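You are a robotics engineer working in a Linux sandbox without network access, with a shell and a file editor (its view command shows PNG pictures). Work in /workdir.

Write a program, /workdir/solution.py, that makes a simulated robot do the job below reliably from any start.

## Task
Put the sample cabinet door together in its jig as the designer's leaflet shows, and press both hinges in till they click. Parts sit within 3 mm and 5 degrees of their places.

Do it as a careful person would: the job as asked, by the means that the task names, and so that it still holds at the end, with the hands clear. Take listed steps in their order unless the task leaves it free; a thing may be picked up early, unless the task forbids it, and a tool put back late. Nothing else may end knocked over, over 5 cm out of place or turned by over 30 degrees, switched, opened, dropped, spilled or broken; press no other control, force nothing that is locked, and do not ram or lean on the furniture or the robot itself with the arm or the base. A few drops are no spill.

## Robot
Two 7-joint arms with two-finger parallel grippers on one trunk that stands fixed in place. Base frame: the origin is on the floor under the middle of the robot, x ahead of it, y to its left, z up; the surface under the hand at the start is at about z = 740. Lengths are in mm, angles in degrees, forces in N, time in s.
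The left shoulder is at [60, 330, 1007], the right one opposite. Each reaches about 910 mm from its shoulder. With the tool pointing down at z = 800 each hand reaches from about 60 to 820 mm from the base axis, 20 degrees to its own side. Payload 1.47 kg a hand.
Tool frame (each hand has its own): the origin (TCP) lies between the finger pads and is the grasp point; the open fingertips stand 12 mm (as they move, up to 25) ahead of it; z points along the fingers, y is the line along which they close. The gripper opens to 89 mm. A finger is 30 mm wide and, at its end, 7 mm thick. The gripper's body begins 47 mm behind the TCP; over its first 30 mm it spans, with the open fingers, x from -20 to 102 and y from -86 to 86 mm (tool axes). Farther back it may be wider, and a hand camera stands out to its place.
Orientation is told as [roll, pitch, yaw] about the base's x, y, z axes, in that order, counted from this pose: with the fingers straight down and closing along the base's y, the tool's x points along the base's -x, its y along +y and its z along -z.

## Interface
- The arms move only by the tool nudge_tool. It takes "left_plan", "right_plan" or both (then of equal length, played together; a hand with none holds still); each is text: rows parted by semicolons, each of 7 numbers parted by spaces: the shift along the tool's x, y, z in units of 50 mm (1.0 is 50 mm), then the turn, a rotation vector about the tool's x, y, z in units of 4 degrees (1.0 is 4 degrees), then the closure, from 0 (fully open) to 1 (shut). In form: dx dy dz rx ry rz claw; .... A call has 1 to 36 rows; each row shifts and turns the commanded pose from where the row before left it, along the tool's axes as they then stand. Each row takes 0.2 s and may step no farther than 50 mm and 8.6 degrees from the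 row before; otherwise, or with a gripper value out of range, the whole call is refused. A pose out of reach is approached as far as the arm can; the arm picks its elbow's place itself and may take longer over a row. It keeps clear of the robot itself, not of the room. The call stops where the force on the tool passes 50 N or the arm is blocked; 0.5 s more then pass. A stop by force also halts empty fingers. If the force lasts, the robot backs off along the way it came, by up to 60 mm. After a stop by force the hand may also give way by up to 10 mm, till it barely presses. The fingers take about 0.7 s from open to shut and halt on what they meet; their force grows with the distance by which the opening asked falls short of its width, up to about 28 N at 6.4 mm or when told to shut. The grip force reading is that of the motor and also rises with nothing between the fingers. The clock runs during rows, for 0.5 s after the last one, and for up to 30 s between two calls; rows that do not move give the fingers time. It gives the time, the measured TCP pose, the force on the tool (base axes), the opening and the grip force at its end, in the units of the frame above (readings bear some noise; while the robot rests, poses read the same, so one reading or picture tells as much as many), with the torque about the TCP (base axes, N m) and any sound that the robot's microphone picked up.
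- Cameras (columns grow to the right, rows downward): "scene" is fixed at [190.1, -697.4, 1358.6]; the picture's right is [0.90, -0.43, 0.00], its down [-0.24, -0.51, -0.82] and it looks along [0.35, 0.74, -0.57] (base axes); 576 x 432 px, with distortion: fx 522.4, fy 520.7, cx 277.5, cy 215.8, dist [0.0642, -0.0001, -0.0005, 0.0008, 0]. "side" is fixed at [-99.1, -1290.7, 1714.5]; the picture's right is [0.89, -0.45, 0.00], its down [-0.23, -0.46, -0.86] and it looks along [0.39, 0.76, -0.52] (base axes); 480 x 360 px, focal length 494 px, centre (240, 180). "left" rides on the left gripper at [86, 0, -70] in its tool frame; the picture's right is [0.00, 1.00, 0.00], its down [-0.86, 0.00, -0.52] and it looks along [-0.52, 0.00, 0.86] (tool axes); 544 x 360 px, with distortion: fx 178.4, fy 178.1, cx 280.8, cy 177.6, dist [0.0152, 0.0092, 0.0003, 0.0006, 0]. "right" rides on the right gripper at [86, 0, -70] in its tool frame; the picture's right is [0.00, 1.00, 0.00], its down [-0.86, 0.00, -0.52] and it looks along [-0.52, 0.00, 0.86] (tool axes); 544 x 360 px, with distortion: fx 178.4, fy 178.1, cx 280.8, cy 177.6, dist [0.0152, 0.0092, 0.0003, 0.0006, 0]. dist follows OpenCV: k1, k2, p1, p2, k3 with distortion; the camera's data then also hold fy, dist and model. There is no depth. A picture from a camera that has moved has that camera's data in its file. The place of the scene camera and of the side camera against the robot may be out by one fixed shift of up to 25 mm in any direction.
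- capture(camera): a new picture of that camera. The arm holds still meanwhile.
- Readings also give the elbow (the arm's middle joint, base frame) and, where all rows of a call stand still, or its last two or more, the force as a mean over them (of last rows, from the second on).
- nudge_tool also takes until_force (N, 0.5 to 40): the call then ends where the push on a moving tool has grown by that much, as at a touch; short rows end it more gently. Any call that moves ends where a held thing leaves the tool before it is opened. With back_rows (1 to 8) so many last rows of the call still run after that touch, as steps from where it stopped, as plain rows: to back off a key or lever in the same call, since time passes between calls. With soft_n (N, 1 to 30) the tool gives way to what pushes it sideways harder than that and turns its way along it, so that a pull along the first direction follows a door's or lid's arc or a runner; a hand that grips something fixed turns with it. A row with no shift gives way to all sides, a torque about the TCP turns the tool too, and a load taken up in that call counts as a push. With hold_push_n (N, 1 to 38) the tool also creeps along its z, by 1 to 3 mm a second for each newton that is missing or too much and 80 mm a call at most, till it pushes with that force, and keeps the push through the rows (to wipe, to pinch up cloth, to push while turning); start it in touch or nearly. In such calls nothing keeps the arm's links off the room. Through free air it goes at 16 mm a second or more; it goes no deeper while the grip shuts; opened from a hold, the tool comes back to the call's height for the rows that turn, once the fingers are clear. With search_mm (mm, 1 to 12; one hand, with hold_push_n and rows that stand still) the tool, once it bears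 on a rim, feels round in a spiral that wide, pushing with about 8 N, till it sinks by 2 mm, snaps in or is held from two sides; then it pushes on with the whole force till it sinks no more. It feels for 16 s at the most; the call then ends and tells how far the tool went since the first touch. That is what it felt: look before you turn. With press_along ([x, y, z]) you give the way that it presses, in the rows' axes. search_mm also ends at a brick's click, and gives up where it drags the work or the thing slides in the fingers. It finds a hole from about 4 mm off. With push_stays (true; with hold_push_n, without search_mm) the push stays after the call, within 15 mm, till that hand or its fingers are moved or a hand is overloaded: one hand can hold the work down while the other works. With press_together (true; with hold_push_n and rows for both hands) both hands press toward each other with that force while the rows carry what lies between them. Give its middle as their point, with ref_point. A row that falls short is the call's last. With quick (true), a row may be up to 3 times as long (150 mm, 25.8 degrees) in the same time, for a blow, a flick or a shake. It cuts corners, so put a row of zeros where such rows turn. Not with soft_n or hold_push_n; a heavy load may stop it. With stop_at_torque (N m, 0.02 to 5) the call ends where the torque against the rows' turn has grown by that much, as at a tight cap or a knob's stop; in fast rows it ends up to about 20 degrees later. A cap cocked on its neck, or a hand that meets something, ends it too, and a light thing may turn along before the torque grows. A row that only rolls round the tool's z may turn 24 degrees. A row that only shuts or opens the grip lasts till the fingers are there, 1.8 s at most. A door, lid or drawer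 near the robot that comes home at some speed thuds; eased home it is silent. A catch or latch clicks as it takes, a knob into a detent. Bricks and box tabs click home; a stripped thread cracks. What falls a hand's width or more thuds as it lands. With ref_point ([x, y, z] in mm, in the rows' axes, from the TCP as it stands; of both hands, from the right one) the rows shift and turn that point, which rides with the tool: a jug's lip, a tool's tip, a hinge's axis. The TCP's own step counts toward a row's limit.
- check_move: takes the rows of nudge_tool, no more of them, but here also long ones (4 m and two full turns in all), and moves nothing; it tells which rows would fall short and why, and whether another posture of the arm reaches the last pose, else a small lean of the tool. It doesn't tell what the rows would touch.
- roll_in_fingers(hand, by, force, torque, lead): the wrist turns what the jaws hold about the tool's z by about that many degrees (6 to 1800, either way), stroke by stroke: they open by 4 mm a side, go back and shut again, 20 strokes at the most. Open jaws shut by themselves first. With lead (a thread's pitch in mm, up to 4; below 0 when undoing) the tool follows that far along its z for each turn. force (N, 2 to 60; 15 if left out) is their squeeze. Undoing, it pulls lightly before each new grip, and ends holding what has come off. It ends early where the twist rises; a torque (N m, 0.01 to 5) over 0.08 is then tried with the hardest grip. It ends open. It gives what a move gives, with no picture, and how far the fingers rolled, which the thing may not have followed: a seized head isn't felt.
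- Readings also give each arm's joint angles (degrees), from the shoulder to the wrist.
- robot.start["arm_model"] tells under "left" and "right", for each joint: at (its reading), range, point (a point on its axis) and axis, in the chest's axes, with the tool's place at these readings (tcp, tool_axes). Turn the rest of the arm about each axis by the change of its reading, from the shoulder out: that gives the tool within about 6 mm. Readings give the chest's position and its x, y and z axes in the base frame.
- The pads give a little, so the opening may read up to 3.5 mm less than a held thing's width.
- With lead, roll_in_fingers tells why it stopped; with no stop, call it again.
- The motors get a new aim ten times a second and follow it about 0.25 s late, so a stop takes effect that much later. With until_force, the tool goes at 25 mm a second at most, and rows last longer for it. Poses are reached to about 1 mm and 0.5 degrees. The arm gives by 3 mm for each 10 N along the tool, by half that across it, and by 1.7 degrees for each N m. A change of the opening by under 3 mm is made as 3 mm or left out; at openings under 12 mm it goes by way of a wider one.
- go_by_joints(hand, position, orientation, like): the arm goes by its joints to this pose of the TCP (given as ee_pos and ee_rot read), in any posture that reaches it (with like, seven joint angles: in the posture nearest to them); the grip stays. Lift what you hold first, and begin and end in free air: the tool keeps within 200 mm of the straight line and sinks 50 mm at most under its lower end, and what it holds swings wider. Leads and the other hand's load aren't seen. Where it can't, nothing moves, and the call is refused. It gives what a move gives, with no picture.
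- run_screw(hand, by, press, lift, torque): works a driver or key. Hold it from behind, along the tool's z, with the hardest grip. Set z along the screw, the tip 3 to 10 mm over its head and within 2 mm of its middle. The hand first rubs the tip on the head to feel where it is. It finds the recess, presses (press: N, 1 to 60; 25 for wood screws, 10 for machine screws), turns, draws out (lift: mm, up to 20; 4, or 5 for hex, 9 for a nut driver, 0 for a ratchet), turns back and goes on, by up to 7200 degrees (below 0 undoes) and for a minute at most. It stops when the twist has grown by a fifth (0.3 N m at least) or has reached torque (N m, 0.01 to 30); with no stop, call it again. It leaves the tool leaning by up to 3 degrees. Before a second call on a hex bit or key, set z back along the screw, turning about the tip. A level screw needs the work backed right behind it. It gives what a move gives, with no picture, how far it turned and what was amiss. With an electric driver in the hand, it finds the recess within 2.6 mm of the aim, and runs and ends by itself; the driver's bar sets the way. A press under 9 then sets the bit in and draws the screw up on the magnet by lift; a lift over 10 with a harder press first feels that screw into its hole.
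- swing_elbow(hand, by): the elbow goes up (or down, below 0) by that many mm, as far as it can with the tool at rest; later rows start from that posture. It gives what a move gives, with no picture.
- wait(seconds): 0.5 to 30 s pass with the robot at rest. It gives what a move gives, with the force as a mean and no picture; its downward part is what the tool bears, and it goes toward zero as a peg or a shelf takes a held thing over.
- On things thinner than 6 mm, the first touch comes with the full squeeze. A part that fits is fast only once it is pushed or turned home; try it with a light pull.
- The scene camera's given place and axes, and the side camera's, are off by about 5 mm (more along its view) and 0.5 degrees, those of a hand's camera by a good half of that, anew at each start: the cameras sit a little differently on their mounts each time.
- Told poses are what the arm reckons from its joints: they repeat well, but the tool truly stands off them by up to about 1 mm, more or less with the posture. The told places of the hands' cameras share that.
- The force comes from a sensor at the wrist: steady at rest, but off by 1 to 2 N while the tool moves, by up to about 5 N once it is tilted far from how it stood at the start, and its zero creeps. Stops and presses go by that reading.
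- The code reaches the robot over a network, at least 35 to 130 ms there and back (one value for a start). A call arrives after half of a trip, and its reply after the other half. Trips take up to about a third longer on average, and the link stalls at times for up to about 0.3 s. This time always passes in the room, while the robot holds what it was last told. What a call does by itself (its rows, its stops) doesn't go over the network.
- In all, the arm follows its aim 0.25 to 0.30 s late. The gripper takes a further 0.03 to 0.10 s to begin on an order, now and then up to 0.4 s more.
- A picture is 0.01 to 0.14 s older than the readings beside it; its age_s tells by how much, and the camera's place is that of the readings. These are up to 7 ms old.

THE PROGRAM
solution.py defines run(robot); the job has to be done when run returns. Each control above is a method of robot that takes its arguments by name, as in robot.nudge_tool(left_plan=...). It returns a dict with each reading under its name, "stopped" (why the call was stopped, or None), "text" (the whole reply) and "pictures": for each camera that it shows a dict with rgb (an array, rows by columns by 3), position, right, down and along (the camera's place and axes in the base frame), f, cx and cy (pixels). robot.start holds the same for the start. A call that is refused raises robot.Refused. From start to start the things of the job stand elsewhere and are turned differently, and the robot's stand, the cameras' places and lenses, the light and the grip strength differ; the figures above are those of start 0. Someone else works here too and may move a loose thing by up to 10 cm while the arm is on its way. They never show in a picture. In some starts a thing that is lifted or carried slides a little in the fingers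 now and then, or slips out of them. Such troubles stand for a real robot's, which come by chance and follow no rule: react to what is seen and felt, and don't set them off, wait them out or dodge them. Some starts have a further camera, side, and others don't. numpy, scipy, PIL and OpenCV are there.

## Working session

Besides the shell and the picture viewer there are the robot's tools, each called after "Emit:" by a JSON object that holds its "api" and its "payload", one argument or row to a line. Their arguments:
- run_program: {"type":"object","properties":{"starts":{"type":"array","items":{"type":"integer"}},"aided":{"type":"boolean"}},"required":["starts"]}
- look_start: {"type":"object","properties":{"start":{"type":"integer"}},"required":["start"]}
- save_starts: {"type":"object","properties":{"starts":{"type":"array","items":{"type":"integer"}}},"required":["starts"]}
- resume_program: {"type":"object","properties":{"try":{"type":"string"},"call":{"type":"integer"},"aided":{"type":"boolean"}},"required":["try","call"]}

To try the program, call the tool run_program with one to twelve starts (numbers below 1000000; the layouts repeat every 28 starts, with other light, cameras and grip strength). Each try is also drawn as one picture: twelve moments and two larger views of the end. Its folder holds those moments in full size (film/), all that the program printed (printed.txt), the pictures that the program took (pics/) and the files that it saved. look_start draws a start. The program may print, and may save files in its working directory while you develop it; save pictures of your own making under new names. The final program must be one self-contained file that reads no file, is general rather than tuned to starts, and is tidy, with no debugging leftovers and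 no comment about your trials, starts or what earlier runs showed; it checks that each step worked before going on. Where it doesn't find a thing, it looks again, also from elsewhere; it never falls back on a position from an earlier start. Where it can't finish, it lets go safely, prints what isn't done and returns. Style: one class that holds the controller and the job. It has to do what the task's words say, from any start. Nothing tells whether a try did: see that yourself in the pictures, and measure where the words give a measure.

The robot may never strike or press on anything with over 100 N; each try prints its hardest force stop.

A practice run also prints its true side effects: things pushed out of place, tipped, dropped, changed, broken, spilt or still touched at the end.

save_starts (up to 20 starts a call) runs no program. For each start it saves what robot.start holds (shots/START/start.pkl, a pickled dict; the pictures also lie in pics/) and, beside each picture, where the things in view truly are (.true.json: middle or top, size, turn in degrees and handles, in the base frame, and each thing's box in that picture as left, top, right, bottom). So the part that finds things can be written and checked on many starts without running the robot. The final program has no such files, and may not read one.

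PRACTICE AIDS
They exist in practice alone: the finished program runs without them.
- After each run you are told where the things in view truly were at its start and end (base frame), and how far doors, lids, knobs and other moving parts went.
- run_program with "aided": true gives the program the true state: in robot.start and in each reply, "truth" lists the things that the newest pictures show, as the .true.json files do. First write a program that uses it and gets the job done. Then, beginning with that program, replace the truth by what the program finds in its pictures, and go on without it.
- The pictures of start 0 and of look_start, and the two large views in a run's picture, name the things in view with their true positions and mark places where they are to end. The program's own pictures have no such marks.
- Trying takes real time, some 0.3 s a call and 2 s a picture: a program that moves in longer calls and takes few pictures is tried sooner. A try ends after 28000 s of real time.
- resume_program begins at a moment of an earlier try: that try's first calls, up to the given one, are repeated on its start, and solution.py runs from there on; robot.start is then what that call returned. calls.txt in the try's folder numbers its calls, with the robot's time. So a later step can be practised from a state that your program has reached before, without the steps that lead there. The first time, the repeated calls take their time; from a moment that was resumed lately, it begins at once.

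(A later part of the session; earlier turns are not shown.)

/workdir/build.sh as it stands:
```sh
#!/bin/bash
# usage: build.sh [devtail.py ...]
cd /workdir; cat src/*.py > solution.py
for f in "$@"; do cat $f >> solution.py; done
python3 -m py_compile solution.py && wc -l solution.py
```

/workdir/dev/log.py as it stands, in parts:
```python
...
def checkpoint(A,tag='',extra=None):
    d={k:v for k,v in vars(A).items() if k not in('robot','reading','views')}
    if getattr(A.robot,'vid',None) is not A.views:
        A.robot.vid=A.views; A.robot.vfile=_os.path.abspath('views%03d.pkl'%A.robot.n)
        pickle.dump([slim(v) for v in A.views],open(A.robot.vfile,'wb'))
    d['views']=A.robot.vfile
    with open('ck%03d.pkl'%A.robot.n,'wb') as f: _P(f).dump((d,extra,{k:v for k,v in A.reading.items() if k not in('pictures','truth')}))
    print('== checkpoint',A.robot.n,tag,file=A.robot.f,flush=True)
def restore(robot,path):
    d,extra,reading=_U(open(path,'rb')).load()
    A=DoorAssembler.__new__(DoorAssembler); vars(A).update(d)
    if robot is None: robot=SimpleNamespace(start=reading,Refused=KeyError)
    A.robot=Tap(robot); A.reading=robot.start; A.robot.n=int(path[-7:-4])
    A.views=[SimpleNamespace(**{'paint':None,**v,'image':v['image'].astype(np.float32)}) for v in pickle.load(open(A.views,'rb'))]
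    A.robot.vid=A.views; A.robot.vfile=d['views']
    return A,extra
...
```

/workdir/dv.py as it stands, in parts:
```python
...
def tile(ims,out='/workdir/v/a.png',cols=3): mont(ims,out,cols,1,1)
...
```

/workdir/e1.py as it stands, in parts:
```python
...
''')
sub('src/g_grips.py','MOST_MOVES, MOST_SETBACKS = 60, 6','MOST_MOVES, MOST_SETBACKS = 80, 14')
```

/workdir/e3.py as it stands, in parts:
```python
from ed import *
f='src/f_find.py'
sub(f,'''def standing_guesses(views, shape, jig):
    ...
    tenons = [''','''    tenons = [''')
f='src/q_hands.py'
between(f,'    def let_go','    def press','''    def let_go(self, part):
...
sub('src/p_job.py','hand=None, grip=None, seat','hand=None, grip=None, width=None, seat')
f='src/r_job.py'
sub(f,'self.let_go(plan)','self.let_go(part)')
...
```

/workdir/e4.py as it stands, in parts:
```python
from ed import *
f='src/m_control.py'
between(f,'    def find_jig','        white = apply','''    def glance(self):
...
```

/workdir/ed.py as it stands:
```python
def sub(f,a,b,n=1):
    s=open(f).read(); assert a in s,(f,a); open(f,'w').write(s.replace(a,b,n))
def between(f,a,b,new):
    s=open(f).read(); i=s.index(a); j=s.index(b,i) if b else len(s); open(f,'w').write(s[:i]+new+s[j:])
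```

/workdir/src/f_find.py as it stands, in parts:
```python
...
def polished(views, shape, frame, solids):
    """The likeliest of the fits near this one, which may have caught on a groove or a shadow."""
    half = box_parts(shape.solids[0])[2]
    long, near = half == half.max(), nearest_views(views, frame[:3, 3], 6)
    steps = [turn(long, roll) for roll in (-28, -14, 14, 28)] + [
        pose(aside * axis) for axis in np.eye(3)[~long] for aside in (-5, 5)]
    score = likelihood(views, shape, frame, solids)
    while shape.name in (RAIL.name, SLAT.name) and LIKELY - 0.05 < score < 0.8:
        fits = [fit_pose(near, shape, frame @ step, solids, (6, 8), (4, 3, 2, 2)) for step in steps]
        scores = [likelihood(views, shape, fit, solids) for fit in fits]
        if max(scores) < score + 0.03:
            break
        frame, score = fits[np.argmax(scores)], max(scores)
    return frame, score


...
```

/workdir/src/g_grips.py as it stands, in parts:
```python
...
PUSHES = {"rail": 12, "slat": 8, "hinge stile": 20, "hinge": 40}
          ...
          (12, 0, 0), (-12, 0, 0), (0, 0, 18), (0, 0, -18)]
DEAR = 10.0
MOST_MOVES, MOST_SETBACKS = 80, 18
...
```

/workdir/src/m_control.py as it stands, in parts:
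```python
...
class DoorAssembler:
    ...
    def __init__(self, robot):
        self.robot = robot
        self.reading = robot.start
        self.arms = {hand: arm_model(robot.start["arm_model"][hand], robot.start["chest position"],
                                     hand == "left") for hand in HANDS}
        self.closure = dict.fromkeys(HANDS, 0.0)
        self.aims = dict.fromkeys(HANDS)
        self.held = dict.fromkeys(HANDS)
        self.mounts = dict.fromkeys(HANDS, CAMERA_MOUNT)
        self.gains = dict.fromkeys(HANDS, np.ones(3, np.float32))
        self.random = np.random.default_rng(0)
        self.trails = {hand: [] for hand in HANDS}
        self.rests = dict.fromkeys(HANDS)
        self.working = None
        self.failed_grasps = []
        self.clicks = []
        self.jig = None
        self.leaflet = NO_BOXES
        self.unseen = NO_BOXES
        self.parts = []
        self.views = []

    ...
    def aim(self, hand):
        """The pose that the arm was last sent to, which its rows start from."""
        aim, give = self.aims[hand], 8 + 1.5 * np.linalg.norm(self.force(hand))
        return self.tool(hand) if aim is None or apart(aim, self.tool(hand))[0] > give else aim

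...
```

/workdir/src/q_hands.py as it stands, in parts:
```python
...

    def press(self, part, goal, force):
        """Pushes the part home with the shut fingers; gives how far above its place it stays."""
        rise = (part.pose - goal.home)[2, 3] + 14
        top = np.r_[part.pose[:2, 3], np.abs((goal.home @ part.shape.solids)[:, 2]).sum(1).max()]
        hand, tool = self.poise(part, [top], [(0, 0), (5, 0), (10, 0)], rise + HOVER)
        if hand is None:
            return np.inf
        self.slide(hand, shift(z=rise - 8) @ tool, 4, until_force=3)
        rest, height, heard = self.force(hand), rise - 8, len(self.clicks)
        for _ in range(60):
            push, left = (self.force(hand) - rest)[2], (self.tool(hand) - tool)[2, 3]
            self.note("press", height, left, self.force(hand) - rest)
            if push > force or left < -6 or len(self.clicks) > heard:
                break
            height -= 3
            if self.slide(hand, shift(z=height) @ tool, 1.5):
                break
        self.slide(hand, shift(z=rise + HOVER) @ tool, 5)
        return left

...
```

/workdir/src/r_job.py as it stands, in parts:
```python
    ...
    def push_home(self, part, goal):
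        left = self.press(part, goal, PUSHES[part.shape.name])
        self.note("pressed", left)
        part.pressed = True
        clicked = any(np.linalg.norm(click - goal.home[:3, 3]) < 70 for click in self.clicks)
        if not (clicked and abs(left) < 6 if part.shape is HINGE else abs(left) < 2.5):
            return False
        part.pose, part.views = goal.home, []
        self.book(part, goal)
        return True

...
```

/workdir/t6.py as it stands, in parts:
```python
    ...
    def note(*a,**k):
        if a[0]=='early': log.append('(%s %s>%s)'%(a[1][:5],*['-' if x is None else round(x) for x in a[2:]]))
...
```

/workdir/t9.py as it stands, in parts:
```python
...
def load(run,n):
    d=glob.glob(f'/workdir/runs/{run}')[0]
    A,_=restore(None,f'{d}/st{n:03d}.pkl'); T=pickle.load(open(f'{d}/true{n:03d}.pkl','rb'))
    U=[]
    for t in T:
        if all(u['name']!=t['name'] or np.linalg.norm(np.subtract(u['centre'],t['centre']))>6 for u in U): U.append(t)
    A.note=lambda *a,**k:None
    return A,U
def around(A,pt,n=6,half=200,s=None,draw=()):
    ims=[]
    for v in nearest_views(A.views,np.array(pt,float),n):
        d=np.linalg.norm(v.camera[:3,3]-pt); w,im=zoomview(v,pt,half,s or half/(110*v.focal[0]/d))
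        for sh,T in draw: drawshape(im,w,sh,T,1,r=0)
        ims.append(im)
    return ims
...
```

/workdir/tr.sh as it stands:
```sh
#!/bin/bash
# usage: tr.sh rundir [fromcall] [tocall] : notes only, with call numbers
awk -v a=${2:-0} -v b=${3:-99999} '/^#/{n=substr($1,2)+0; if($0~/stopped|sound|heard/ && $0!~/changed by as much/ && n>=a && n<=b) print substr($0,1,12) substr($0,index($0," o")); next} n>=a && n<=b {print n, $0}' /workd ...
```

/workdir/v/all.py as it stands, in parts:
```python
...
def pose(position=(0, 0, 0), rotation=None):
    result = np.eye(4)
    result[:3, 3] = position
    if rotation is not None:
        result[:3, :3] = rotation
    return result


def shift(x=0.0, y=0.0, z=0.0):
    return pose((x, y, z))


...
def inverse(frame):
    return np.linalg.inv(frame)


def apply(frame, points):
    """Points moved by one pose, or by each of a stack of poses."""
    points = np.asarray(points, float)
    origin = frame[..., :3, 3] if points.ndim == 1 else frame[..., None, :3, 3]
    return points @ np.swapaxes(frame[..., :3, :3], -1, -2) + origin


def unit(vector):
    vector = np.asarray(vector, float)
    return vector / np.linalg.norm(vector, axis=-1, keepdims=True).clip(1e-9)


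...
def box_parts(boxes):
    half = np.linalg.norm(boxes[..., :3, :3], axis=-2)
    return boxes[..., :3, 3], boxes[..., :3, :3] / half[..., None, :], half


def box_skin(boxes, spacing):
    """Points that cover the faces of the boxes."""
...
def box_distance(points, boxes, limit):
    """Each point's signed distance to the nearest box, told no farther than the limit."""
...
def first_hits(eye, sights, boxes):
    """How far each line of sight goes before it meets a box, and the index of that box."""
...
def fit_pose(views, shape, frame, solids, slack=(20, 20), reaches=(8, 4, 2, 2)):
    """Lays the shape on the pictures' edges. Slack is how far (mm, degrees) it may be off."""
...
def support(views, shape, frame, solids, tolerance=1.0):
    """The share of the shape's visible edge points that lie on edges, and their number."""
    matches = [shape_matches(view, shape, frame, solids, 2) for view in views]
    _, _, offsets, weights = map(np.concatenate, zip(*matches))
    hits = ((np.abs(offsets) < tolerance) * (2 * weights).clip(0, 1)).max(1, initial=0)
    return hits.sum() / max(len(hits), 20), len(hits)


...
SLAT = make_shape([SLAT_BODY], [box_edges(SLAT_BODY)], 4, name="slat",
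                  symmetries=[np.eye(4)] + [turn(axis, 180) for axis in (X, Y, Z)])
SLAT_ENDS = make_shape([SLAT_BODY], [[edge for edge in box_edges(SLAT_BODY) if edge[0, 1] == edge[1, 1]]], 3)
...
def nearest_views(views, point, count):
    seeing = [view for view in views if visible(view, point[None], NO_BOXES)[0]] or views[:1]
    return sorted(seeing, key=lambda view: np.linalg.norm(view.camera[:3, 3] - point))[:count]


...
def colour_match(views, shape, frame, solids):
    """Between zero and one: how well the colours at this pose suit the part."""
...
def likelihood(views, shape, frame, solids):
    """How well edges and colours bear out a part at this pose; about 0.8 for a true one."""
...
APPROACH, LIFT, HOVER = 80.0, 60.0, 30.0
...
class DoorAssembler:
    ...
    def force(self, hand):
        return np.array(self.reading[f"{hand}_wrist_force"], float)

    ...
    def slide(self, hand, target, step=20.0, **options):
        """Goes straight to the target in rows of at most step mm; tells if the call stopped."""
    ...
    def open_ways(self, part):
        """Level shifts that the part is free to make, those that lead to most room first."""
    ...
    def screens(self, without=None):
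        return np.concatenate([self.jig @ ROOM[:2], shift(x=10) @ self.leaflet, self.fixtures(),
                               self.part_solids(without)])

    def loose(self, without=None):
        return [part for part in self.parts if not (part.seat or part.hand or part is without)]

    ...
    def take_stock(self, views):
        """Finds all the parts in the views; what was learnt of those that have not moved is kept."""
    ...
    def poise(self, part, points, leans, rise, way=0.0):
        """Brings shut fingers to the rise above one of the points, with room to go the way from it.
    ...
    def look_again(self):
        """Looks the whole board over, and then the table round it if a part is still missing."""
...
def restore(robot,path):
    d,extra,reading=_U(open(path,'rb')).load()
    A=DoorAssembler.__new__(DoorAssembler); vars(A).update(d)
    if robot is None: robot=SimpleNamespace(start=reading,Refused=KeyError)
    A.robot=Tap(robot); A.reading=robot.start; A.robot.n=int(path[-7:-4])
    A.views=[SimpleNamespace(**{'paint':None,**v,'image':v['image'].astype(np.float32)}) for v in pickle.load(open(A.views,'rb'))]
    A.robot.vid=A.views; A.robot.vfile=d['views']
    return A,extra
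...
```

View /workdir/runs/029_start54/film.png

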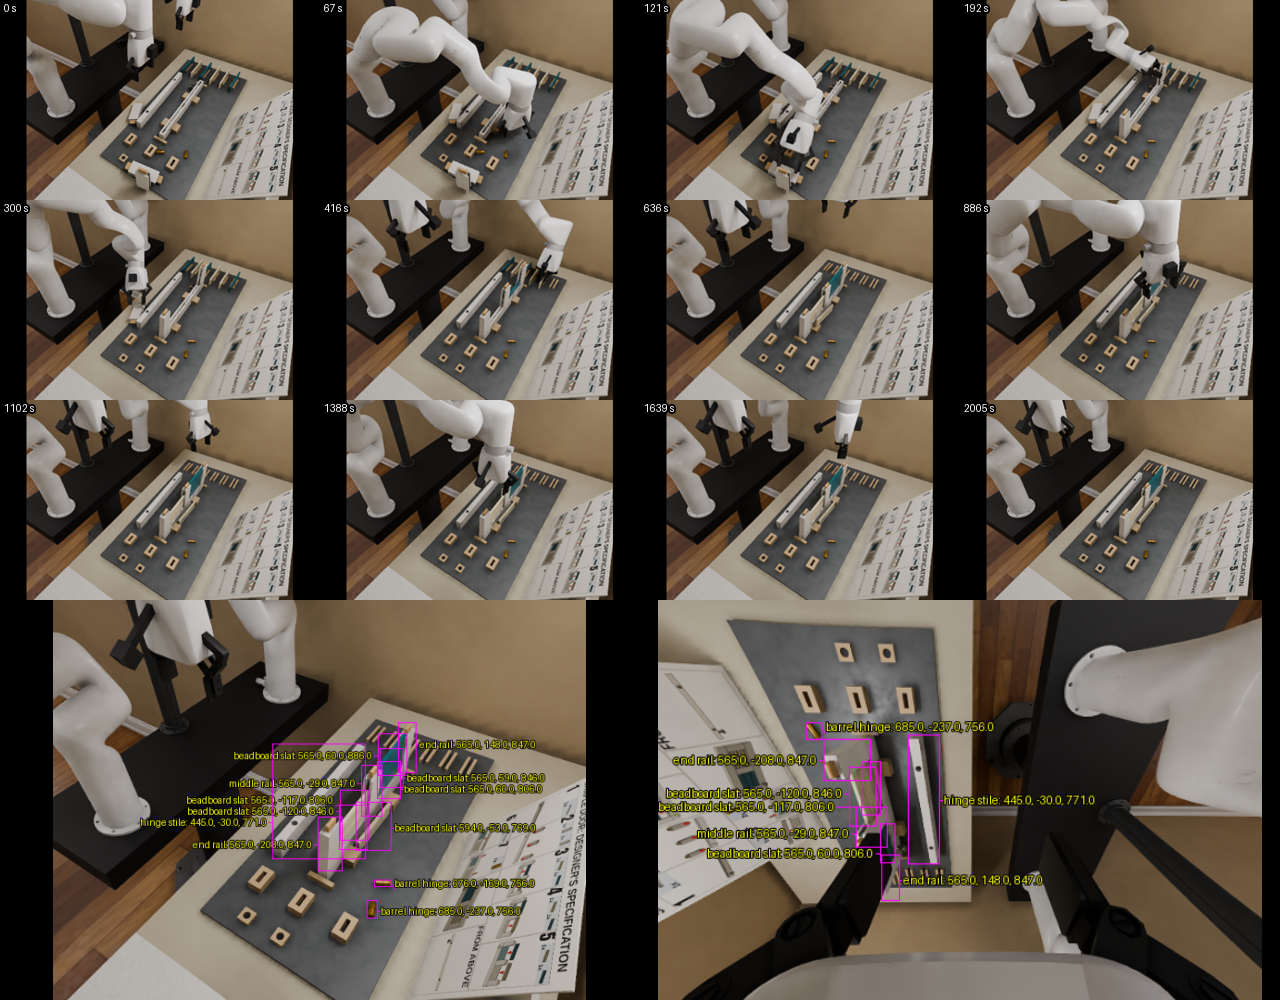

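```bash
cd /workdir && W=200 ./tr.sh 029_start54 340 495; cat > t7.py <<'E'
__name__='x'
exec(open('t9.py').read())
A,U=load('029_start54',451)
print([(t['name'],t['centre'],t['yaw'],t['tilt']) for t in U if 'slat' in t['name']], A.jig[:3,3])
B,_=restore(None,'runs/029_start54/ck451.pkl')
p=[p for p in B.loose() if p.shape is SLAT][0]
print(inverse(A.jig)@p.pose)
tile(around(A,[594,-53,769],9,250,draw=[(SLAT,p.pose)]))
E
python3 t7.py
```

```text
340 feel 30.70 31.26 [-0.4 -0.4 0.5] [0. 0.] False
341 feel 28.40 29.17 [-0.6 -0.2 0.4] [0. 0.] False
342 feel 8 8.27 [-0.3 -0.2 0.5] [0. 0.] False
343 feel 5.70 6.27 [-0.7 -0.6 0.3] [0. 0.] False
344 feel 3.40 3.47 [0.1 -0.6 0.3] [0. 0.] False
345 feel 1.10 1.97 [-0.4 -0.6 0.2] [0. 0.] False
346 feel -1.20 0.17 [-0.4 -0.5 0.4] [0. 0.] False
347 feel -3.50 -1.21 [-0.4 -0.6 3.1] [0. 0.] False
347 left -1.21
350 seated 0.97
350 == checkpoint 350 ['the cream slat of row 3']
350 plan left slat the cream slat of row 3 2.85 [2. 0.01 0.84] 0 8.00 [0. 0.17 -0.98 0. -4.32 24.49] [-1. -1.]
353 pick 40.00 0.99 [-0.06 0.43 1.11] -0.01
355 pick 0 0.97 [0.01 0.91 1.76] -0.04
#360 t606/69 o0.0 [37 36 -2 65 9 73 -56] dq 3 stopped (left hand): the held thing left the tool; the commanded pose is now the measured one
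360 left inf
362 SETBACK
405 jig moved [-0. 0.04 -0.12 -0. 0. -0. ] [0.77 0.77]
405 == checkpoint 405 stock
405 in seat the cream slat of row 3 0.44
405 stock [('hinge stile', ([445., -31., 772.]), ([0., 0.])), ('slat', ([594., -79., 782.]), ([-1., -1.])), ('hinge', ([685., -237., 756.]), ([0., 0.])), ('hinge', ([676., -170., 756.]), ([0., 4.]))]
405 stocked 12 4s
405 == checkpoint 405 ['the cream slat of row 3']
405 early slat None None
405 plan
408 shove slat [0. 30. 0.] right
411 SETBACK
451 jig moved [-0.06 -0.09 -0.11 0. -0. 0. ] [0.79 0.79]
451 == checkpoint 451 stock
451 in seat the cream slat of row 3 0.25
451 stock [('hinge stile', ([445., -31., 772.]), ([0., 0.])), ('slat', ([595., -81., 768.]), ([-1., -1.])), ('hinge', ([685., -237., 755.]), ([0., 0.])), ('hinge', ([676., -170., 755.]), ([0., 4.]))]
451 FALSE slat [595. -81. 768.] 27.70
451 stocked 12 1s
451 == checkpoint 451 ['the cream slat of row 3']
451 early slat None None
451 plan
451 SETBACK
491 jig moved [0.16 -0.11 0.19 -0. 0. -0. ] [0.79 0.78]
491 == checkpoint 491 stock
491 in seat the cream slat of row 3 0.32
491 stock [('hinge stile', ([445., -31., 772.]), ([0., 0.])), ('slat', ([595., -81., 768.]), ([-1., -1.])), ('hinge', ([685., -238., 756.]), ([0., 0.])), ('hinge', ([676., -171., 756.]), ([0., 4.]))]
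491 FALSE slat [595. -81. 768.] 27.67
491 stocked 12 1s
491 == checkpoint 491 ['the cream slat of row 3']
491 early slat None None
491 plan
491 SETBACK
[('beadboard slat', [565.0, 60.0, 886.0], -90.0, 0), ('beadboard slat', [565.0, 59.0, 846.0], -90.0, 0), ('beadboard slat', [565.0, 60.0, 806.0], -90.0, 0), ('beadboard slat', [594.0, -53.0, 769.0], 88.0, 0), ('beadboard slat', [565.0, -120.0, 846.0], -90.0, 0), ('beadboard slat', [565.0, -117.0, 806.0], -90.0, 0)] [564.92 -30.88 748.41]
[[  0.99  -0.04   0.1   30.44]
 [ -0.04  -1.    -0.01 -49.76]
 [  0.1    0.01  -0.99  19.32]
 [  0.     0.     0.     1.  ]]
```

View /workdir/v/a.png

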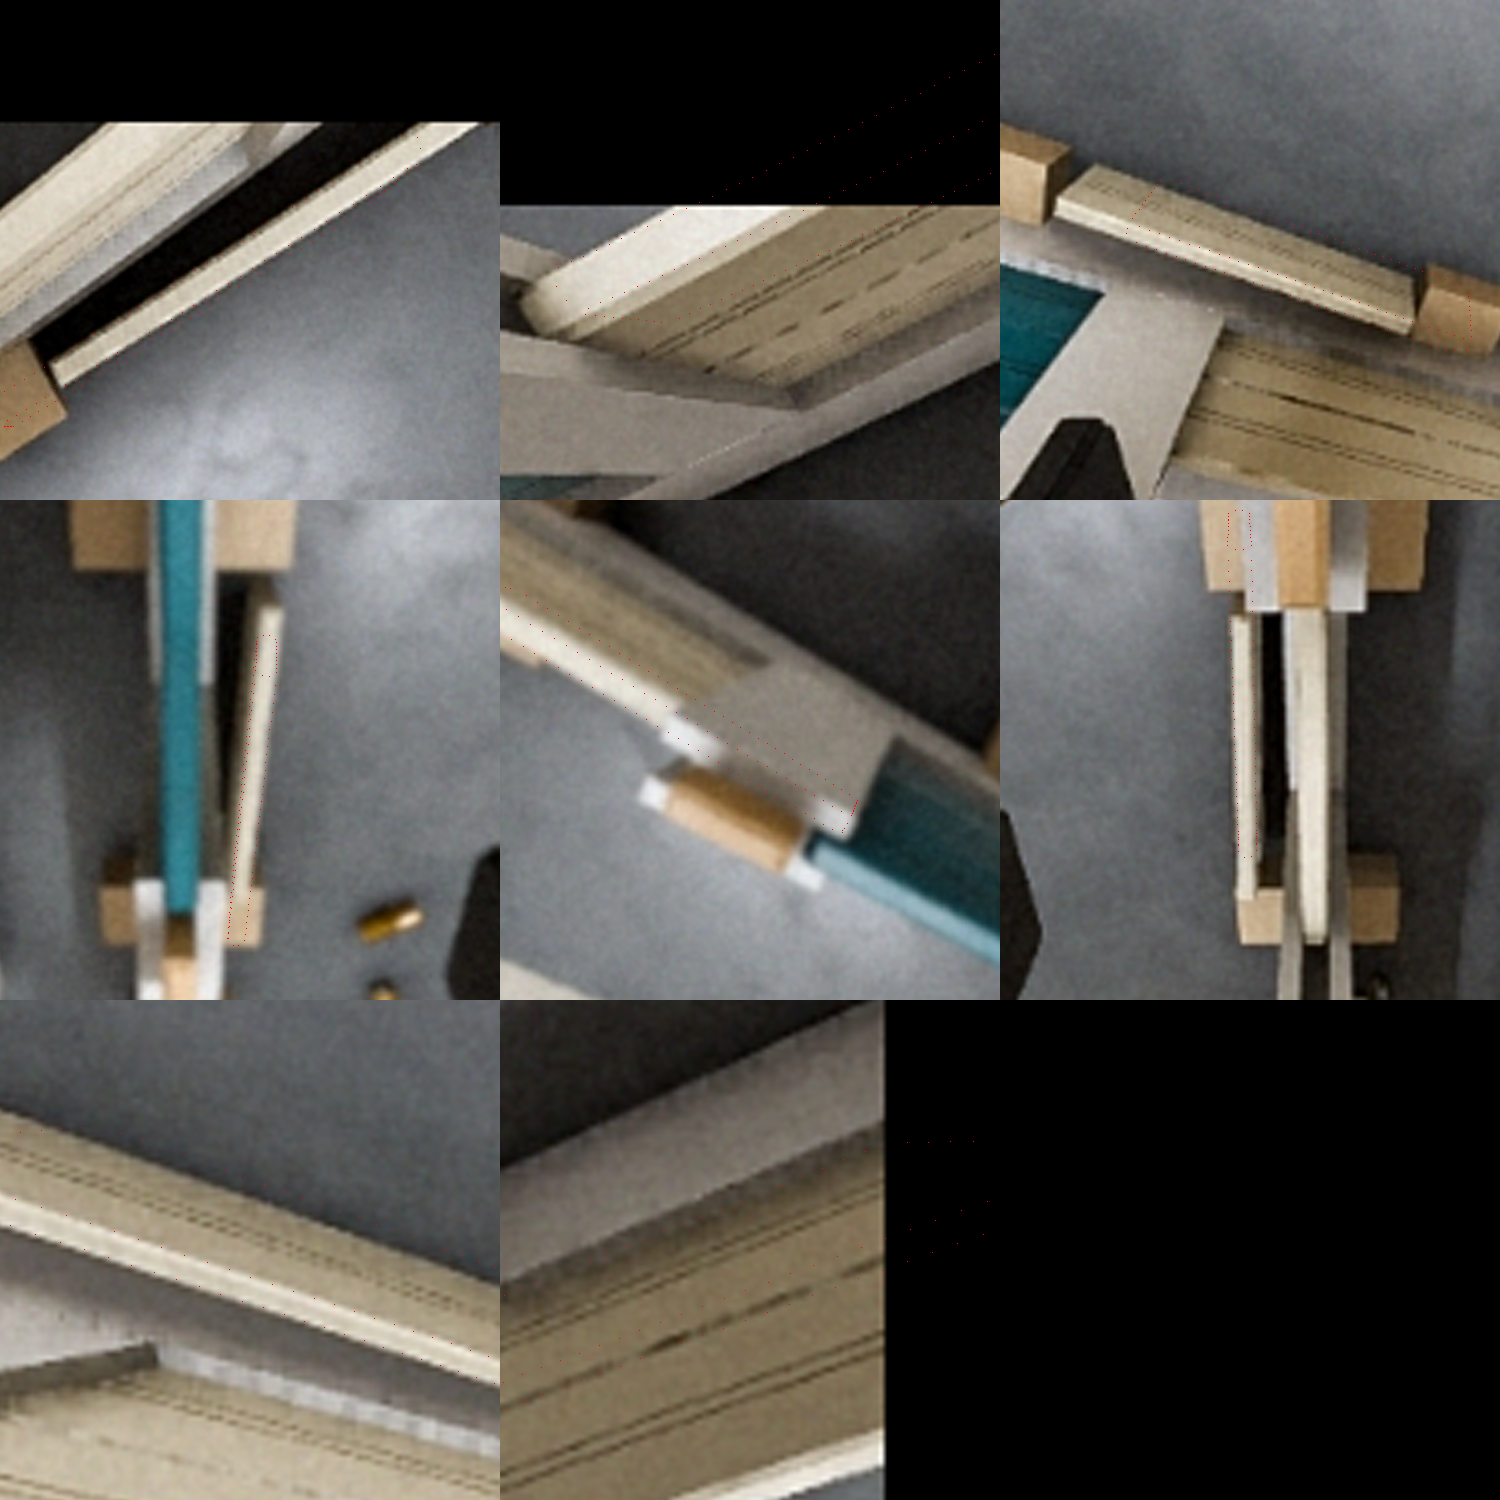

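```bash
cd /workdir; for r in 024 025 026 027; do echo == $r; grep -n -A14 -m2 -E "> (shove|drag)" runs/${r}_start35/trace.txt | cut -c1-230; done
```

```text
== 024
25:   > drag rail [ 69.28 -40.     0.  ] right
26-#299 t641/80 nudge right {'until_force': 2.5} p[600.6, -77.2, 820.3] F[-0.4, -0.5, 0.1] M[0.07, -0.03, 0.01] o0.0 stopped in row 19 (right hand): the force on the tool changed by as much as was asked; the commanded pose now lie
27-#300 t642/81 nudge right  p[600.6, -77.2, 820.2] F[-1.0, -0.8, 1.5] M[0.05, -0.06, -0.01] o0.0
28-#301 t647/85 nudge right {'until_force': 9} p[669.8, -116.8, 818.8] F[-0.3, -0.6, -0.3] M[0.09, -0.04, 0.0] o0.0
29-#302 t651/88 nudge right  p[669.2, -116.4, 878.0] F[-0.2, -0.7, -0.5] M[0.11, -0.03, 0.0] o0.0
30-   > SETBACK
31-#303 t652/89 nudge right  p[669.4, -117.4, 902.0] F[-0.1, -0.5, -0.7] M[0.09, -0.03, 0.0] o0.0
32-#304 t653/90 nudge right  p[669.4, -117.4, 902.0] F[-0.1, -0.7, -0.8] M[0.11, -0.02, 0.0] o89.0
33-#305 t654/91 go_by right  p[662.8, -111.1, 949.2] F[-0.5, -0.5, -0.7] M[0.07, -0.06, 0.01] o88.3 [  20   36    0   70    0   74 -130] dq 1
34-#306 capture right
35-#307 t656/93 go_by right  p[651.3, -322.2, 950.1] F[0.1, -0.9, -0.7] M[0.11, 0.02, 0.01] o89.0 [   0   24    1   88    0   68 -149] dq 1
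36-#308 capture right
37-#309 t658/95 go_by right  p[452.0, -290.6, 949.7] F[0.0, -0.6, -0.7] M[0.09, -0.02, 0.0] o89.0 [   7  -13   -1  134    0   59 -144] dq 1
38-#310 capture right
39-#311 t660/97 go_by right  p[571.2, -320.0, 949.8] F[-0.2, -0.5, -0.5] M[0.07, -0.03, 0.0] o89.0 [   3    9   -2  109    0   62 -109] dq 1
--
133:   > drag rail [ 56.57 -56.57   0.  ] right
134-#383 t831/281 nudge right {'until_force': 2.5} p[618.6, -89.4, 817.0] F[-0.7, -0.6, -0.4] M[0.08, -0.1, 0.0] o0.0 stopped in row 22 (right hand): the force on the tool changed by as much as was asked; the commanded pose now li
135-#384 t832/282 nudge right  p[618.6, -89.5, 816.7] F[-0.3, -0.6, -0.1] M[0.08, -0.05, -0.01] o0.0
136-#385 t836/286 nudge right {'until_force': 9} p[675.4, -147.4, 815.8] F[-0.5, -0.5, -0.4] M[0.07, -0.09, 0.0] o0.0
137-#386 t840/289 nudge right  p[675.0, -148.1, 876.3] F[-0.5, -0.4, -0.5] M[0.05, -0.09, 0.0] o0.0
138-   > SETBACK
139-#387 t841/290 nudge right  p[674.5, -148.4, 899.7] F[-0.3, -0.2, -0.5] M[0.02, -0.06, -0.01] o0.0
140-#388 t842/291 nudge right  p[674.6, -148.3, 899.9] F[-0.2, -0.4, -0.1] M[0.05, -0.04, 0.0] o89.0
141-#389 t847/294 go_by right  p[663.2, -111.3, 950.5] F[-0.5, -0.7, -0.5] M[0.1, -0.09, 0.0] o89.0 [  19   36    1   69    0   75 -130] dq 1
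142-#390 capture right
143-#391 t849/296 go_by right  p[651.7, -320.3, 950.8] F[-0.1, -0.3, 0.3] M[0.07, -0.02, 0.0] o89.0 [   0   24    2   87    0   68 -149] dq 1
144-#392 capture right
145-#393 t851/297 go_by right  p[452.0, -290.5, 951.3] F[-0.5, -0.7, -0.4] M[0.1, -0.08, 0.0] o89.0 [   6  -14   -1  134    0   60 -144] dq 1
146-#394 capture right
147-#395 t853/300 go_by right  p[571.2, -319.3, 950.3] F[-0.3, -0.5, -0.2] M[0.08, -0.05, 0.0] o89.0 [   3    9   -2  109    0   62 -110] dq 1
== 025
10:   > drag rail [ 47.63 -27.5    0.  ] right
11-#290 t594/17 nudge right {'until_force': 2.5} p[632.8, -100.5, 811.5] F[0.2, -0.8, -0.4] M[0.08, -0.08, 0.0] o0.0 stopped in row 20 (right hand): the force on the tool changed by as much as was asked; the commanded pose now lie
12-#291 t600/24 nudge right {'hold_push_n': 5, 'press_along': [-0.0, -0.0, 1.0]} p[679.9, -126.8, 772.9] F[-3.1, 0.6, 5.2] M[0.09, 0.05, -0.01] o0.0
13-#292 t604/27 nudge right  p[680.2, -127.4, 829.0] F[-0.2, -0.5, -0.6] M[0.08, -0.04, 0.0] o0.0
14-#293 t606/30 nudge right  p[680.8, -128.0, 901.2] F[0.0, -0.6, -0.5] M[0.1, -0.01, -0.01] o0.0
15-#294 t608/31 nudge right  p[680.9, -128.0, 901.0] F[-0.1, -0.6, -0.5] M[0.1, -0.02, 0.0] o89.0
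16-#295 t612/34 go_by right  p[662.9, -111.4, 949.8] F[-0.4, -0.8, -0.6] M[0.12, -0.07, 0.0] o89.0 [  19   36    1   69    0   75 -130] dq 1
17-#296 capture right
18-#297 t614/36 go_by right  p[651.9, -321.0, 950.1] F[-0.2, -0.6, -0.7] M[0.09, -0.03, 0.01] o89.0 [   0   24    1   87    0   68 -149] dq 1
19-#298 capture right
20-#299 t616/38 go_by right  p[452.5, -290.6, 950.5] F[-0.3, -0.4, -0.5] M[0.06, -0.07, 0.01] o89.0 [   6  -13    0  134    0   59 -144] dq 0
21-#300 capture right
22-#301 t618/40 go_by right  p[571.5, -320.5, 950.4] F[-0.7, -0.8, -0.6] M[0.13, -0.13, 0.0] o89.0 [   3    9   -2  109    0   62 -109] dq 1
23-#302 capture right
24-#303 t621/43 go_by right  p[654.6, -287.7, 950.4] F[-0.5, -0.4, -0.4] M[0.06, -0.09, 0.0] o89.0 [  4  25   0  86   0  69 -16] dq 0
== 026
10:   > drag rail [ 20.71 -77.27   0.  ] right
11-#290 t594/17 nudge right {'until_force': 2.5} p[633.1, -100.0, 811.2] F[1.4, -1.0, 1.0] M[0.08, -0.07, -0.01] o0.0 stopped in row 20 (right hand): the force on the tool changed by as much as was asked; the commanded pose now li
12-#291 t601/26 nudge right {'hold_push_n': 5, 'press_along': [-0.0, -0.0, 1.0]} p[654.7, -172.4, 773.0] F[-1.9, 2.3, 5.6] M[0.11, 0.0, 0.0] o0.0
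13-#292 t604/29 nudge right  p[654.0, -175.5, 829.1] F[-0.4, -0.4, -0.4] M[0.07, -0.05, 0.0] o0.0
14-#293 t607/31 nudge right  p[653.1, -175.4, 901.4] F[-0.1, -0.8, -0.7] M[0.12, -0.01, 0.0] o0.0
15-#294 t608/32 nudge right  p[653.3, -175.3, 901.5] F[-0.1, -0.5, -0.7] M[0.08, -0.02, 0.0] o89.0
16-#295 t613/36 go_by right  p[663.3, -111.6, 950.7] F[-0.2, -0.5, -0.4] M[0.07, -0.04, 0.0] o89.0 [  20   36   -1   69    1   75 -131] dq 1
17-#296 capture right
18-#297 t615/38 go_by right  p[652.7, -322.1, 951.2] F[-0.6, -0.8, -0.6] M[0.12, -0.08, 0.01] o89.0 [   0   25    1   87    0   68 -149] dq 1
19-#298 capture right
20-#299 t616/41 go_by right  p[452.5, -290.7, 951.0] F[-0.5, -0.5, -0.6] M[0.08, -0.08, 0.0] o89.0 [   7  -13   -1  134    0   60 -144] dq 1
21-#300 capture right
22-#301 t618/43 go_by right  p[571.3, -320.9, 950.3] F[-0.2, -0.6, -0.5] M[0.09, -0.03, 0.0] o89.0 [   3    9   -2  109    1   62 -110] dq 1
23-#302 capture right
24-#303 t621/46 go_by right  p[654.4, -288.0, 951.0] F[-0.4, -0.5, -0.2] M[0.07, -0.07, 0.01] o89.0 [  5  25  -1  86   1  69 -16] dq 1
== 027
10:   > shove rail [ 40.   -69.28   0.  ] right
11-#290 t593/17 nudge right {'until_force': 3} p[589.0, -6.7, 798.1] F[-0.2, -0.5, -0.6] M[0.09, -0.04, 0.0] o0.0
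12-#291 t599/25 nudge right {'until_force': 6} p[633.1, -82.8, 798.5] F[-0.6, -0.5, -0.5] M[0.07, -0.08, 0.0] o0.0
13-#292 t602/28 nudge right  p[630.8, -78.3, 859.2] F[-0.2, -0.6, -0.7] M[0.1, -0.04, 0.0] o0.0
14-#293 t604/30 nudge right  p[630.4, -78.4, 898.5] F[-0.3, -0.6, -0.6] M[0.1, -0.06, 0.0] o0.0
15-#294 t605/31 nudge right  p[630.4, -78.4, 898.5] F[-0.1, -0.6, -0.6] M[0.1, -0.03, -0.01] o89.0
16-#295 t611/35 go_by right  p[663.4, -111.2, 950.5] F[-0.4, -0.5, -0.6] M[0.08, -0.06, 0.01] o89.0 [  20   36    0   69    0   75 -130] dq 0
17-#296 capture right
18-#297 t612/37 go_by right  p[652.0, -322.2, 950.7] F[0.0, -0.8, -0.4] M[0.13, 0.0, 0.0] o89.0 [   0   24    1   87    0   68 -149] dq 1
19-#298 capture right
20-#299 t614/39 go_by right  p[451.9, -290.3, 951.3] F[-0.1, -0.6, -0.8] M[0.09, -0.03, 0.0] o88.3 [   6  -13    0  134    0   60 -144] dq 0
21-#300 capture right
22-#301 t616/41 go_by right  p[571.7, -320.2, 950.4] F[-0.3, -0.8, -0.5] M[0.12, -0.07, 0.0] o88.3 [   3    9   -2  109    0   62 -109] dq 1
23-#302 capture right
24-#303 t619/43 go_by right  p[654.5, -287.1, 950.6] F[-0.3, -0.5, -0.4] M[0.08, -0.07, 0.0] o89.0 [  4  26   0  86   0  69 -16] dq 1
```

```bash
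cd /workdir && cat > t7.py <<'E'
__name__='x'
exec(open('t9.py').read())
A,U=load('029_start54',451)
B,_=restore(None,'runs/029_start54/ck451.pkl')
p=[p for p in B.loose() if p.shape is SLAT][0]
V=A.views; S=B.screens(p); near=nearest_views(V,p.pose[:3,3],6)
for a in range(-40,21,4):
    f=fit_pose(near,SLAT,p.pose@shift(y=a),S,(6,8),(4,3,2,2))
    print(a,f[:3,3],'%.2f'%likelihood(V,SLAT,f,S),np.array(support(V,SLAT,f,S)),np.array(support(V,SLAT_ENDS,f,S,1.5)),'%.2f'%colour_match(V,SLAT,f,S),'sunk %.1f'%box_distance(apply(f,box_skin(SLAT.solids,8)),S,5).min())
E
python3 t7.py; cat t12.py
```

```text
-40 [596.49 -40.33 767.31] 0.59 [  0.73 497.  ] [  0.28 173.  ] 1.00 sunk -3.6
-36 [596.06 -47.99 767.42] 0.61 [  0.75 523.  ] [  0.32 207.  ] 1.00 sunk -1.7
-32 [594.89 -54.04 767.41] 0.86 [  0.86 510.  ] [  0.66 196.  ] 1.00 sunk -1.3
-28 [594.89 -54.07 767.41] 0.87 [  0.87 510.  ] [  0.67 196.  ] 1.00 sunk -1.3
-24 [594.83 -54.1  767.4 ] 0.87 [  0.87 510.  ] [  0.65 196.  ] 1.00 sunk -1.3
-20 [594.89 -54.09 767.41] 0.86 [  0.86 510.  ] [  0.67 196.  ] 1.00 sunk -1.3
-16 [595.39 -65.05 767.52] 0.72 [  0.75 513.  ] [  0.42 178.  ] 1.00 sunk -7.4
-12 [594.48 -65.44 767.54] 0.67 [  0.76 498.  ] [  0.36 178.  ] 1.00 sunk -7.7
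-8 [594.6  -69.32 767.56] 0.68 [  0.75 500.  ] [  0.37 181.  ] 1.00 sunk -8.6
-4 [594.41 -69.53 767.54] 0.67 [  0.74 500.  ] [  0.36 182.  ] 1.00 sunk -8.6
0 [594.08 -79.35 767.66] 0.66 [  0.72 496.  ] [  0.36 171.  ] 1.00 sunk -8.4
4 [594.01 -79.67 767.66] 0.65 [  0.71 492.  ] [  0.35 170.  ] 1.00 sunk -8.4
8 [595.01 -82.82 767.7 ] 0.72 [  0.72 511.  ] [  0.44 159.  ] 1.00 sunk -8.9
12 [592.83 -93.28 767.64] 0.69 [  0.69 484.  ] [  0.44 156.  ] 1.00 sunk -8.7
16 [594.81 -95.3  767.75] 0.67 [  0.67 531.  ] [  0.43 151.  ] 1.00 sunk -9.0
20 [592.62 -95.36 767.61] 0.68 [  0.68 485.  ] [  0.41 155.  ] 1.00 sunk -8.8
# replays every saved stock of the given runs and compares with the truth
exec(open('t9.py').read().split("if __name__")[0])
for pat in sys.argv[1:]:
  for d in sorted(glob.glob('runs/'+pat)):
    last=None; prev=None
    for f in sorted(glob.glob(d+'/st*.pkl'),key=lambda f:int(f.split('/st')[-1][:-4])):
        n=int(f.split('/st')[-1][:-4]); A,T=load(d[5:],n)
        key=np.array(sorted(t['centre'] for t in T))
        if last is not None and len(last)==len(key) and np.linalg.norm(key[:,None]-last,axis=-1).min(1).max()<5: continue
        last=key
        A.parts=[q for q in A.parts if q.seat or min(np.linalg.norm(t['centre']-q.pose[:3,3]) for t in T)<30 or q.pose[0,3]-A.jig[0,3]<180]
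        t0=time.time(); _stock(A,A.views); out=[]
        for p in A.parts:
            e=min([np.linalg.norm(t['centre']-p.pose[:3,3]) for t in T if shape_of(t) is p.shape]+[999])
            if e>3.5: out.append('FALSE %s %s %.0f'%(p.shape.name,apply(inverse(A.jig),p.pose[:3,3]).round(),e))
        for t in T:
            if min([np.linalg.norm(t['centre']-p.pose[:3,3]) for p in A.parts if shape_of(t) is p.shape]+[999])>8: out.append('MISS %s %s %s'%(t['name'],apply(inverse(A.jig),t['centre']).round(),t['tilt']))
        print(d[-2:],n,len(A.views),len(A.parts),'%.0fs'%(time.time()-t0),*out,sep=' | ',flush=True)
```

```bash
cd /workdir && python3 - <<'E'
from ed import *
f='src/f_find.py'
sub(f,'''        pose(aside * axis) for axis in np.eye(3)[~long] for aside in (-5, 5)]
''','''        pose(aside * axis) for axis in np.eye(3)[~long] for aside in (-5, 5)] + [
        pose(along * long) for along in (-36, -24, -12, 12, 24, 36)]
''')
E
cat > dev/exp1.py <<'E'
def run(robot):
    A,_=restore(robot,'/workdir/runs/029_start54/ck451.pkl')
    A.take_stock(A.views)
    def show(tag):
        r=A.robot.capture(camera='scene'); print(tag,[(t['centre'],t['yaw'],t['tilt']) for t in r['truth'] if 'slat' in t['name'] and t['centre'][2]<800])
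    def drag(p,way,leans,force):
        solid=p.pose@p.shape.solids[0]; top=p.pose[:3,3]+Z*np.abs(solid[2,:3]).sum()
        hand,tool=A.poise(p,[top+a*Y+u*Z for a in (0,-20,20,-40,40) for u in (0,2)],leans,LIFT,way)
        print('poise',hand,None if tool is None else tool[:3].round(2))
        if hand is None: return
        A.slide(hand,shift(z=8)@tool,4,until_force=3)
        rest=A.force(hand)
        for h in np.arange(6,-12,-2.):
            A.slide(hand,shift(z=h)@tool,1)
            if (A.force(hand)-rest)[2]>force: break
        print('push',h,A.force(hand)-rest)
        for k in range(1,5):
            A.slide(hand,pose(way*k/4+h*Z)@tool,3,until_force=8); print(A.force(hand)-rest); show(k)
        A.slide(hand,shift(z=LIFT)@A.tool(hand),5)
    leans=[(0,0)]+list(itertools.product((15,30,45),range(0,360,60)))
    for i in range(2):
        p=[p for p in A.loose() if p.shape is SLAT][0]
        print(inverse(A.jig)@p.pose); show('before')
        drag(p,np.array([30.,0,0]),leans,3)
        A.look_again()
    show('end')
E
./build.sh dev/log.py dev/exp1.py
```

```text
2557 solution.py
```

Emit:
{"api": "resume_program", "payload": {
  "try": "029_start54",
  "call": 451,
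  "aided": true
}}

```text
start 54: the program ran to its end; ended at 964 s after 127 calls; force stops 0; side effects: none; picture: runs/030_start54/film.png
truly, at the start (base frame, mm): end rail middle [590.0, -393.0, 767.0], turned -78.0 degrees; middle rail middle [389.0, -169.0, 759.0], turned -156.0 degrees; end rail middle [615.0, -428.0, 812.0], turned 10.0 degrees; beadboard slat middle [435.0, 280.0, 769.0], turned -90.0 degrees; beadboard slat middle [543.0, 280.0, 769.0], turned -90.0 degrees; beadboard slat middle [705.0, 280.0, 769.0], turned -90.0 degrees; beadboard slat middle [489.0, 280.0, 769.0], turned -90.0 degrees; beadboard slat middle [597.0, 280.0, 769.0], turned -90.0 degrees; beadboard slat middle [651.0, 280.0, 769.0], turned -90.0 degrees; hinge stile middle [445.0, -30.0, 771.0], turned -89.0 degrees; barrel hinge middle [685.0, -237.0, 756.0], turned -162.0 degrees; barrel hinge middle [593.0, -282.0, 756.0], turned 121.0 degrees; knob stile middle [550.0, -30.0, 771.0], turned -90.0 degrees; door kit board middle [575.0, -30.0, 756.0], turned -90.0 degrees
truly, at the end (base frame, mm): end rail middle [565.0, 148.0, 847.0], turned -90.0 degrees; middle rail middle [565.0, -29.0, 847.0], turned 90.0 degrees; end rail middle [565.0, -208.0, 847.0], turned 90.0 degrees; beadboard slat middle [565.0, 60.0, 886.0], turned -90.0 degrees; beadboard slat middle [565.0, 59.0, 846.0], turned -90.0 degrees; beadboard slat middle [565.0, 60.0, 806.0], turned -90.0 degrees; beadboard slat middle [645.0, -53.0, 753.0], turned 89.0 degrees; beadboard slat middle [565.0, -120.0, 846.0], turned -90.0 degrees; beadboard slat middle [565.0, -117.0, 806.0], turned -90.0 degrees; hinge stile middle [445.0, -30.0, 771.0], turned -89.0 degrees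; barrel hinge middle [685.0, -237.0, 756.0], turned -162.0 degrees; barrel hinge middle [676.0, -169.0, 756.0], turned 120.0 degrees; knob stile middle [550.0, -30.0, 771.0], turned -90.0 degrees; door kit board middle [575.0, -30.0, 756.0], turned -90.0 degrees; door leaflet middle [892.0, -138.0, 873.0], turned -86.0 degrees
truly, parts that move: drink can ring pull turns from 0 (shut) to 100 (open) degrees: -0 at the start, -0 to -0 on the way, -0 at the end
[[  1.    -0.04   0.03  30.  ]
 [ -0.04  -1.    -0.   -23.11]
 [  0.03   0.    -1.    19.01]
 [  0.     0.     0.     1.  ]]
before [([594.0, -53.0, 769.0], 88.0, 0)]
poise right [[  0.51   0.75  -0.42 605.18]
 [  0.86  -0.43   0.27 -80.57]
 [  0.02  -0.5   -0.87 810.93]]
push 0.0 [-0.2 -0.7  3.8]
[-0.1 -1.   3. ]
1 [([598.0, -53.0, 769.0], 88.0, 12)]
[ 0.1 -0.3  0.6]
2 [([601.0, -52.0, 768.0], 88.0, 22)]
[0.1 0.  0. ]
3 [([617.0, -53.0, 753.0], 88.0, 90)]
[-0.1  0.4  0.1]
4 [([617.0, -53.0, 753.0], 88.0, 90)]
[[  0.    -0.04   1.    52.36]
 [ -0.    -1.    -0.04 -23.36]
 [  1.    -0.    -0.     3.78]
 [  0.     0.     0.     1.  ]]
before [([617.0, -53.0, 753.0], 88.0, 90)]
poise right [[  0.47  -0.85  -0.22 622.78]
 [ -0.85  -0.51   0.14 -57.53]
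 [ -0.23   0.11  -0.97 782.24]]
push 0.0 [-1.3 -1.   3.8]
[-2.3  0.2  4.5]
1 [([623.0, -52.0, 753.0], 88.0, 90)]
[-1.8  0.1  3.9]
2 [([631.0, -53.0, 753.0], 88.0, 90)]
[-1.3  0.5  3.8]
3 [([638.0, -53.0, 753.0], 89.0, 90)]
[-1.8 -0.1  3.9]
4 [([645.0, -53.0, 753.0], 89.0, 90)]
end [([645.0, -53.0, 753.0], 89.0, 90)]
```

```bash
cd /workdir && python3 - <<'E'
from ed import *
f='src/q_hands.py'
between(f,'    def press(self',None,'''    def bear_down(self, hand, tool, height, force):
        """Lowers the hand from that height over the pose till it pushes so hard or hears a click."""
        self.slide(hand, shift(z=height) @ tool, 4, until_force=3)
        rest, heard = self.force(hand), len(self.clicks)
        for _ in range(60):
            push, left = (self.force(hand) - rest)[2], (self.tool(hand) - tool)[2, 3]
            self.note("press", left, self.force(hand) - rest)
            if (push > force or left < -6 or len(self.clicks) > heard
                    or self.slide(hand, shift(z=-3) @ self.aim(hand), 1.5)):
                break

    def press(self, part, goal):
        """Pushes the part home with the shut fingers; gives how far above its place it stays."""
        above = (part.pose - goal.home)[2, 3]
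        top = np.r_[part.pose[:2, 3], np.abs((goal.home @ part.shape.solids)[:, 2]).sum(1).max()]
        hand, tool = self.poise(part, [top], [(0, 0), (5, 0), (10, 0)], above + LIFT)
        if hand is None:
            return np.inf
        self.bear_down(hand, tool, above + 6, PUSHES[part.shape.name])
        left = (self.tool(hand) - tool)[2, 3]
        self.slide(hand, shift(z=above + LIFT) @ tool, 5)
        return left

    def push_along(self, part, way):
        """Pushes the part that way from behind; tells if the fingers had room for it."""
        line = part.pose[:3, 3] - np.outer(range(0, 240, 2), unit(way))
        gaps = box_distance(line[:, None] + np.outer(range(0, 61, 10), Z), part.pose @ part.shape.solids, 20)
        points = [line[np.argmax(gaps.min(1) > 18)] + aside * np.cross(Z, unit(way)) + up * Z
                  for aside in (0, -8, 8) for up in (-2, 1, 4)]
        stroke = way + 8 * unit(way)
        hand, tool = self.poise(part, points, [(0, 0)] + LEANS[:12], LIFT, stroke)
        if hand is None:
            return False
        self.note("shove push", part.shape.name, way, hand)
        if not self.slide(hand, tool, 4, until_force=3):
            self.slide(hand, pose(stroke) @ tool, 4, until_force=6)
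        self.slide(hand, pose(LIFT * Z - 4 * unit(way)) @ self.tool(hand), 5)
        return True

    def drag_along(self, part, way):
        """Bears on the part's top and draws or tips it that way; tells if the fingers had room."""
        body = part.pose @ part.shape.solids[:1]
        length = body[0, :3, box_parts(body)[2].argmax()]
        eye = part.pose[:3, 3] + 1000 * Z
        sights = unit(part.pose[:3, 3] + np.outer((0, -0.3, 0.3, -0.6, 0.6), length) - eye)
        tops = eye + sights * first_hits(eye, sights, body)[0][:, None]
        hand, tool = self.poise(part, np.r_[tops, tops + 3 * Z], LEANS, LIFT, way)
        if hand is None:
            return False
        self.note("shove drag", part.shape.name, way, hand)
        self.bear_down(hand, tool, 14, 3)
        self.slide(hand, pose(way) @ self.aim(hand), 3, until_force=8)
        self.slide(hand, shift(z=LIFT) @ self.tool(hand), 5)
        return True

    def shove(self, part):
        """Moves a part that no grip suits into the open, by the means not tried last if it can."""
        ways = self.open_ways(part)
        for means in sorted((self.push_along, self.drag_along), key=lambda means: means == self.last_means):
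            if any(means(part, way) for way in ways):
                self.last_means = means
                return True
        return False
''')
sub('src/m_control.py','        self.clicks = []\n','        self.clicks = []\n        self.last_means = None\n')
sub('src/r_job.py','self.press(part, goal, PUSHES[part.shape.name])','self.press(part, goal)')
sub('src/g_grips.py','DEAR = 10.0','''# Angles and headings at which the shut fingers may lean as they shove a part.
LEANS = list(itertools.product((15, 30, 45), range(0, 360, 60)))
DEAR = 10.0''')
f='dev/log.py'
sub(f,"if k not in('robot','reading','views')}","if k not in('robot','reading','views','last_means')}")
sub(f,"vars(A).update(d)","vars(A).update(d,last_means=None)")
E
./rs.sh 029_start54 451 "A.take_stock(A.views)"
```

```text
2564 solution.py
```

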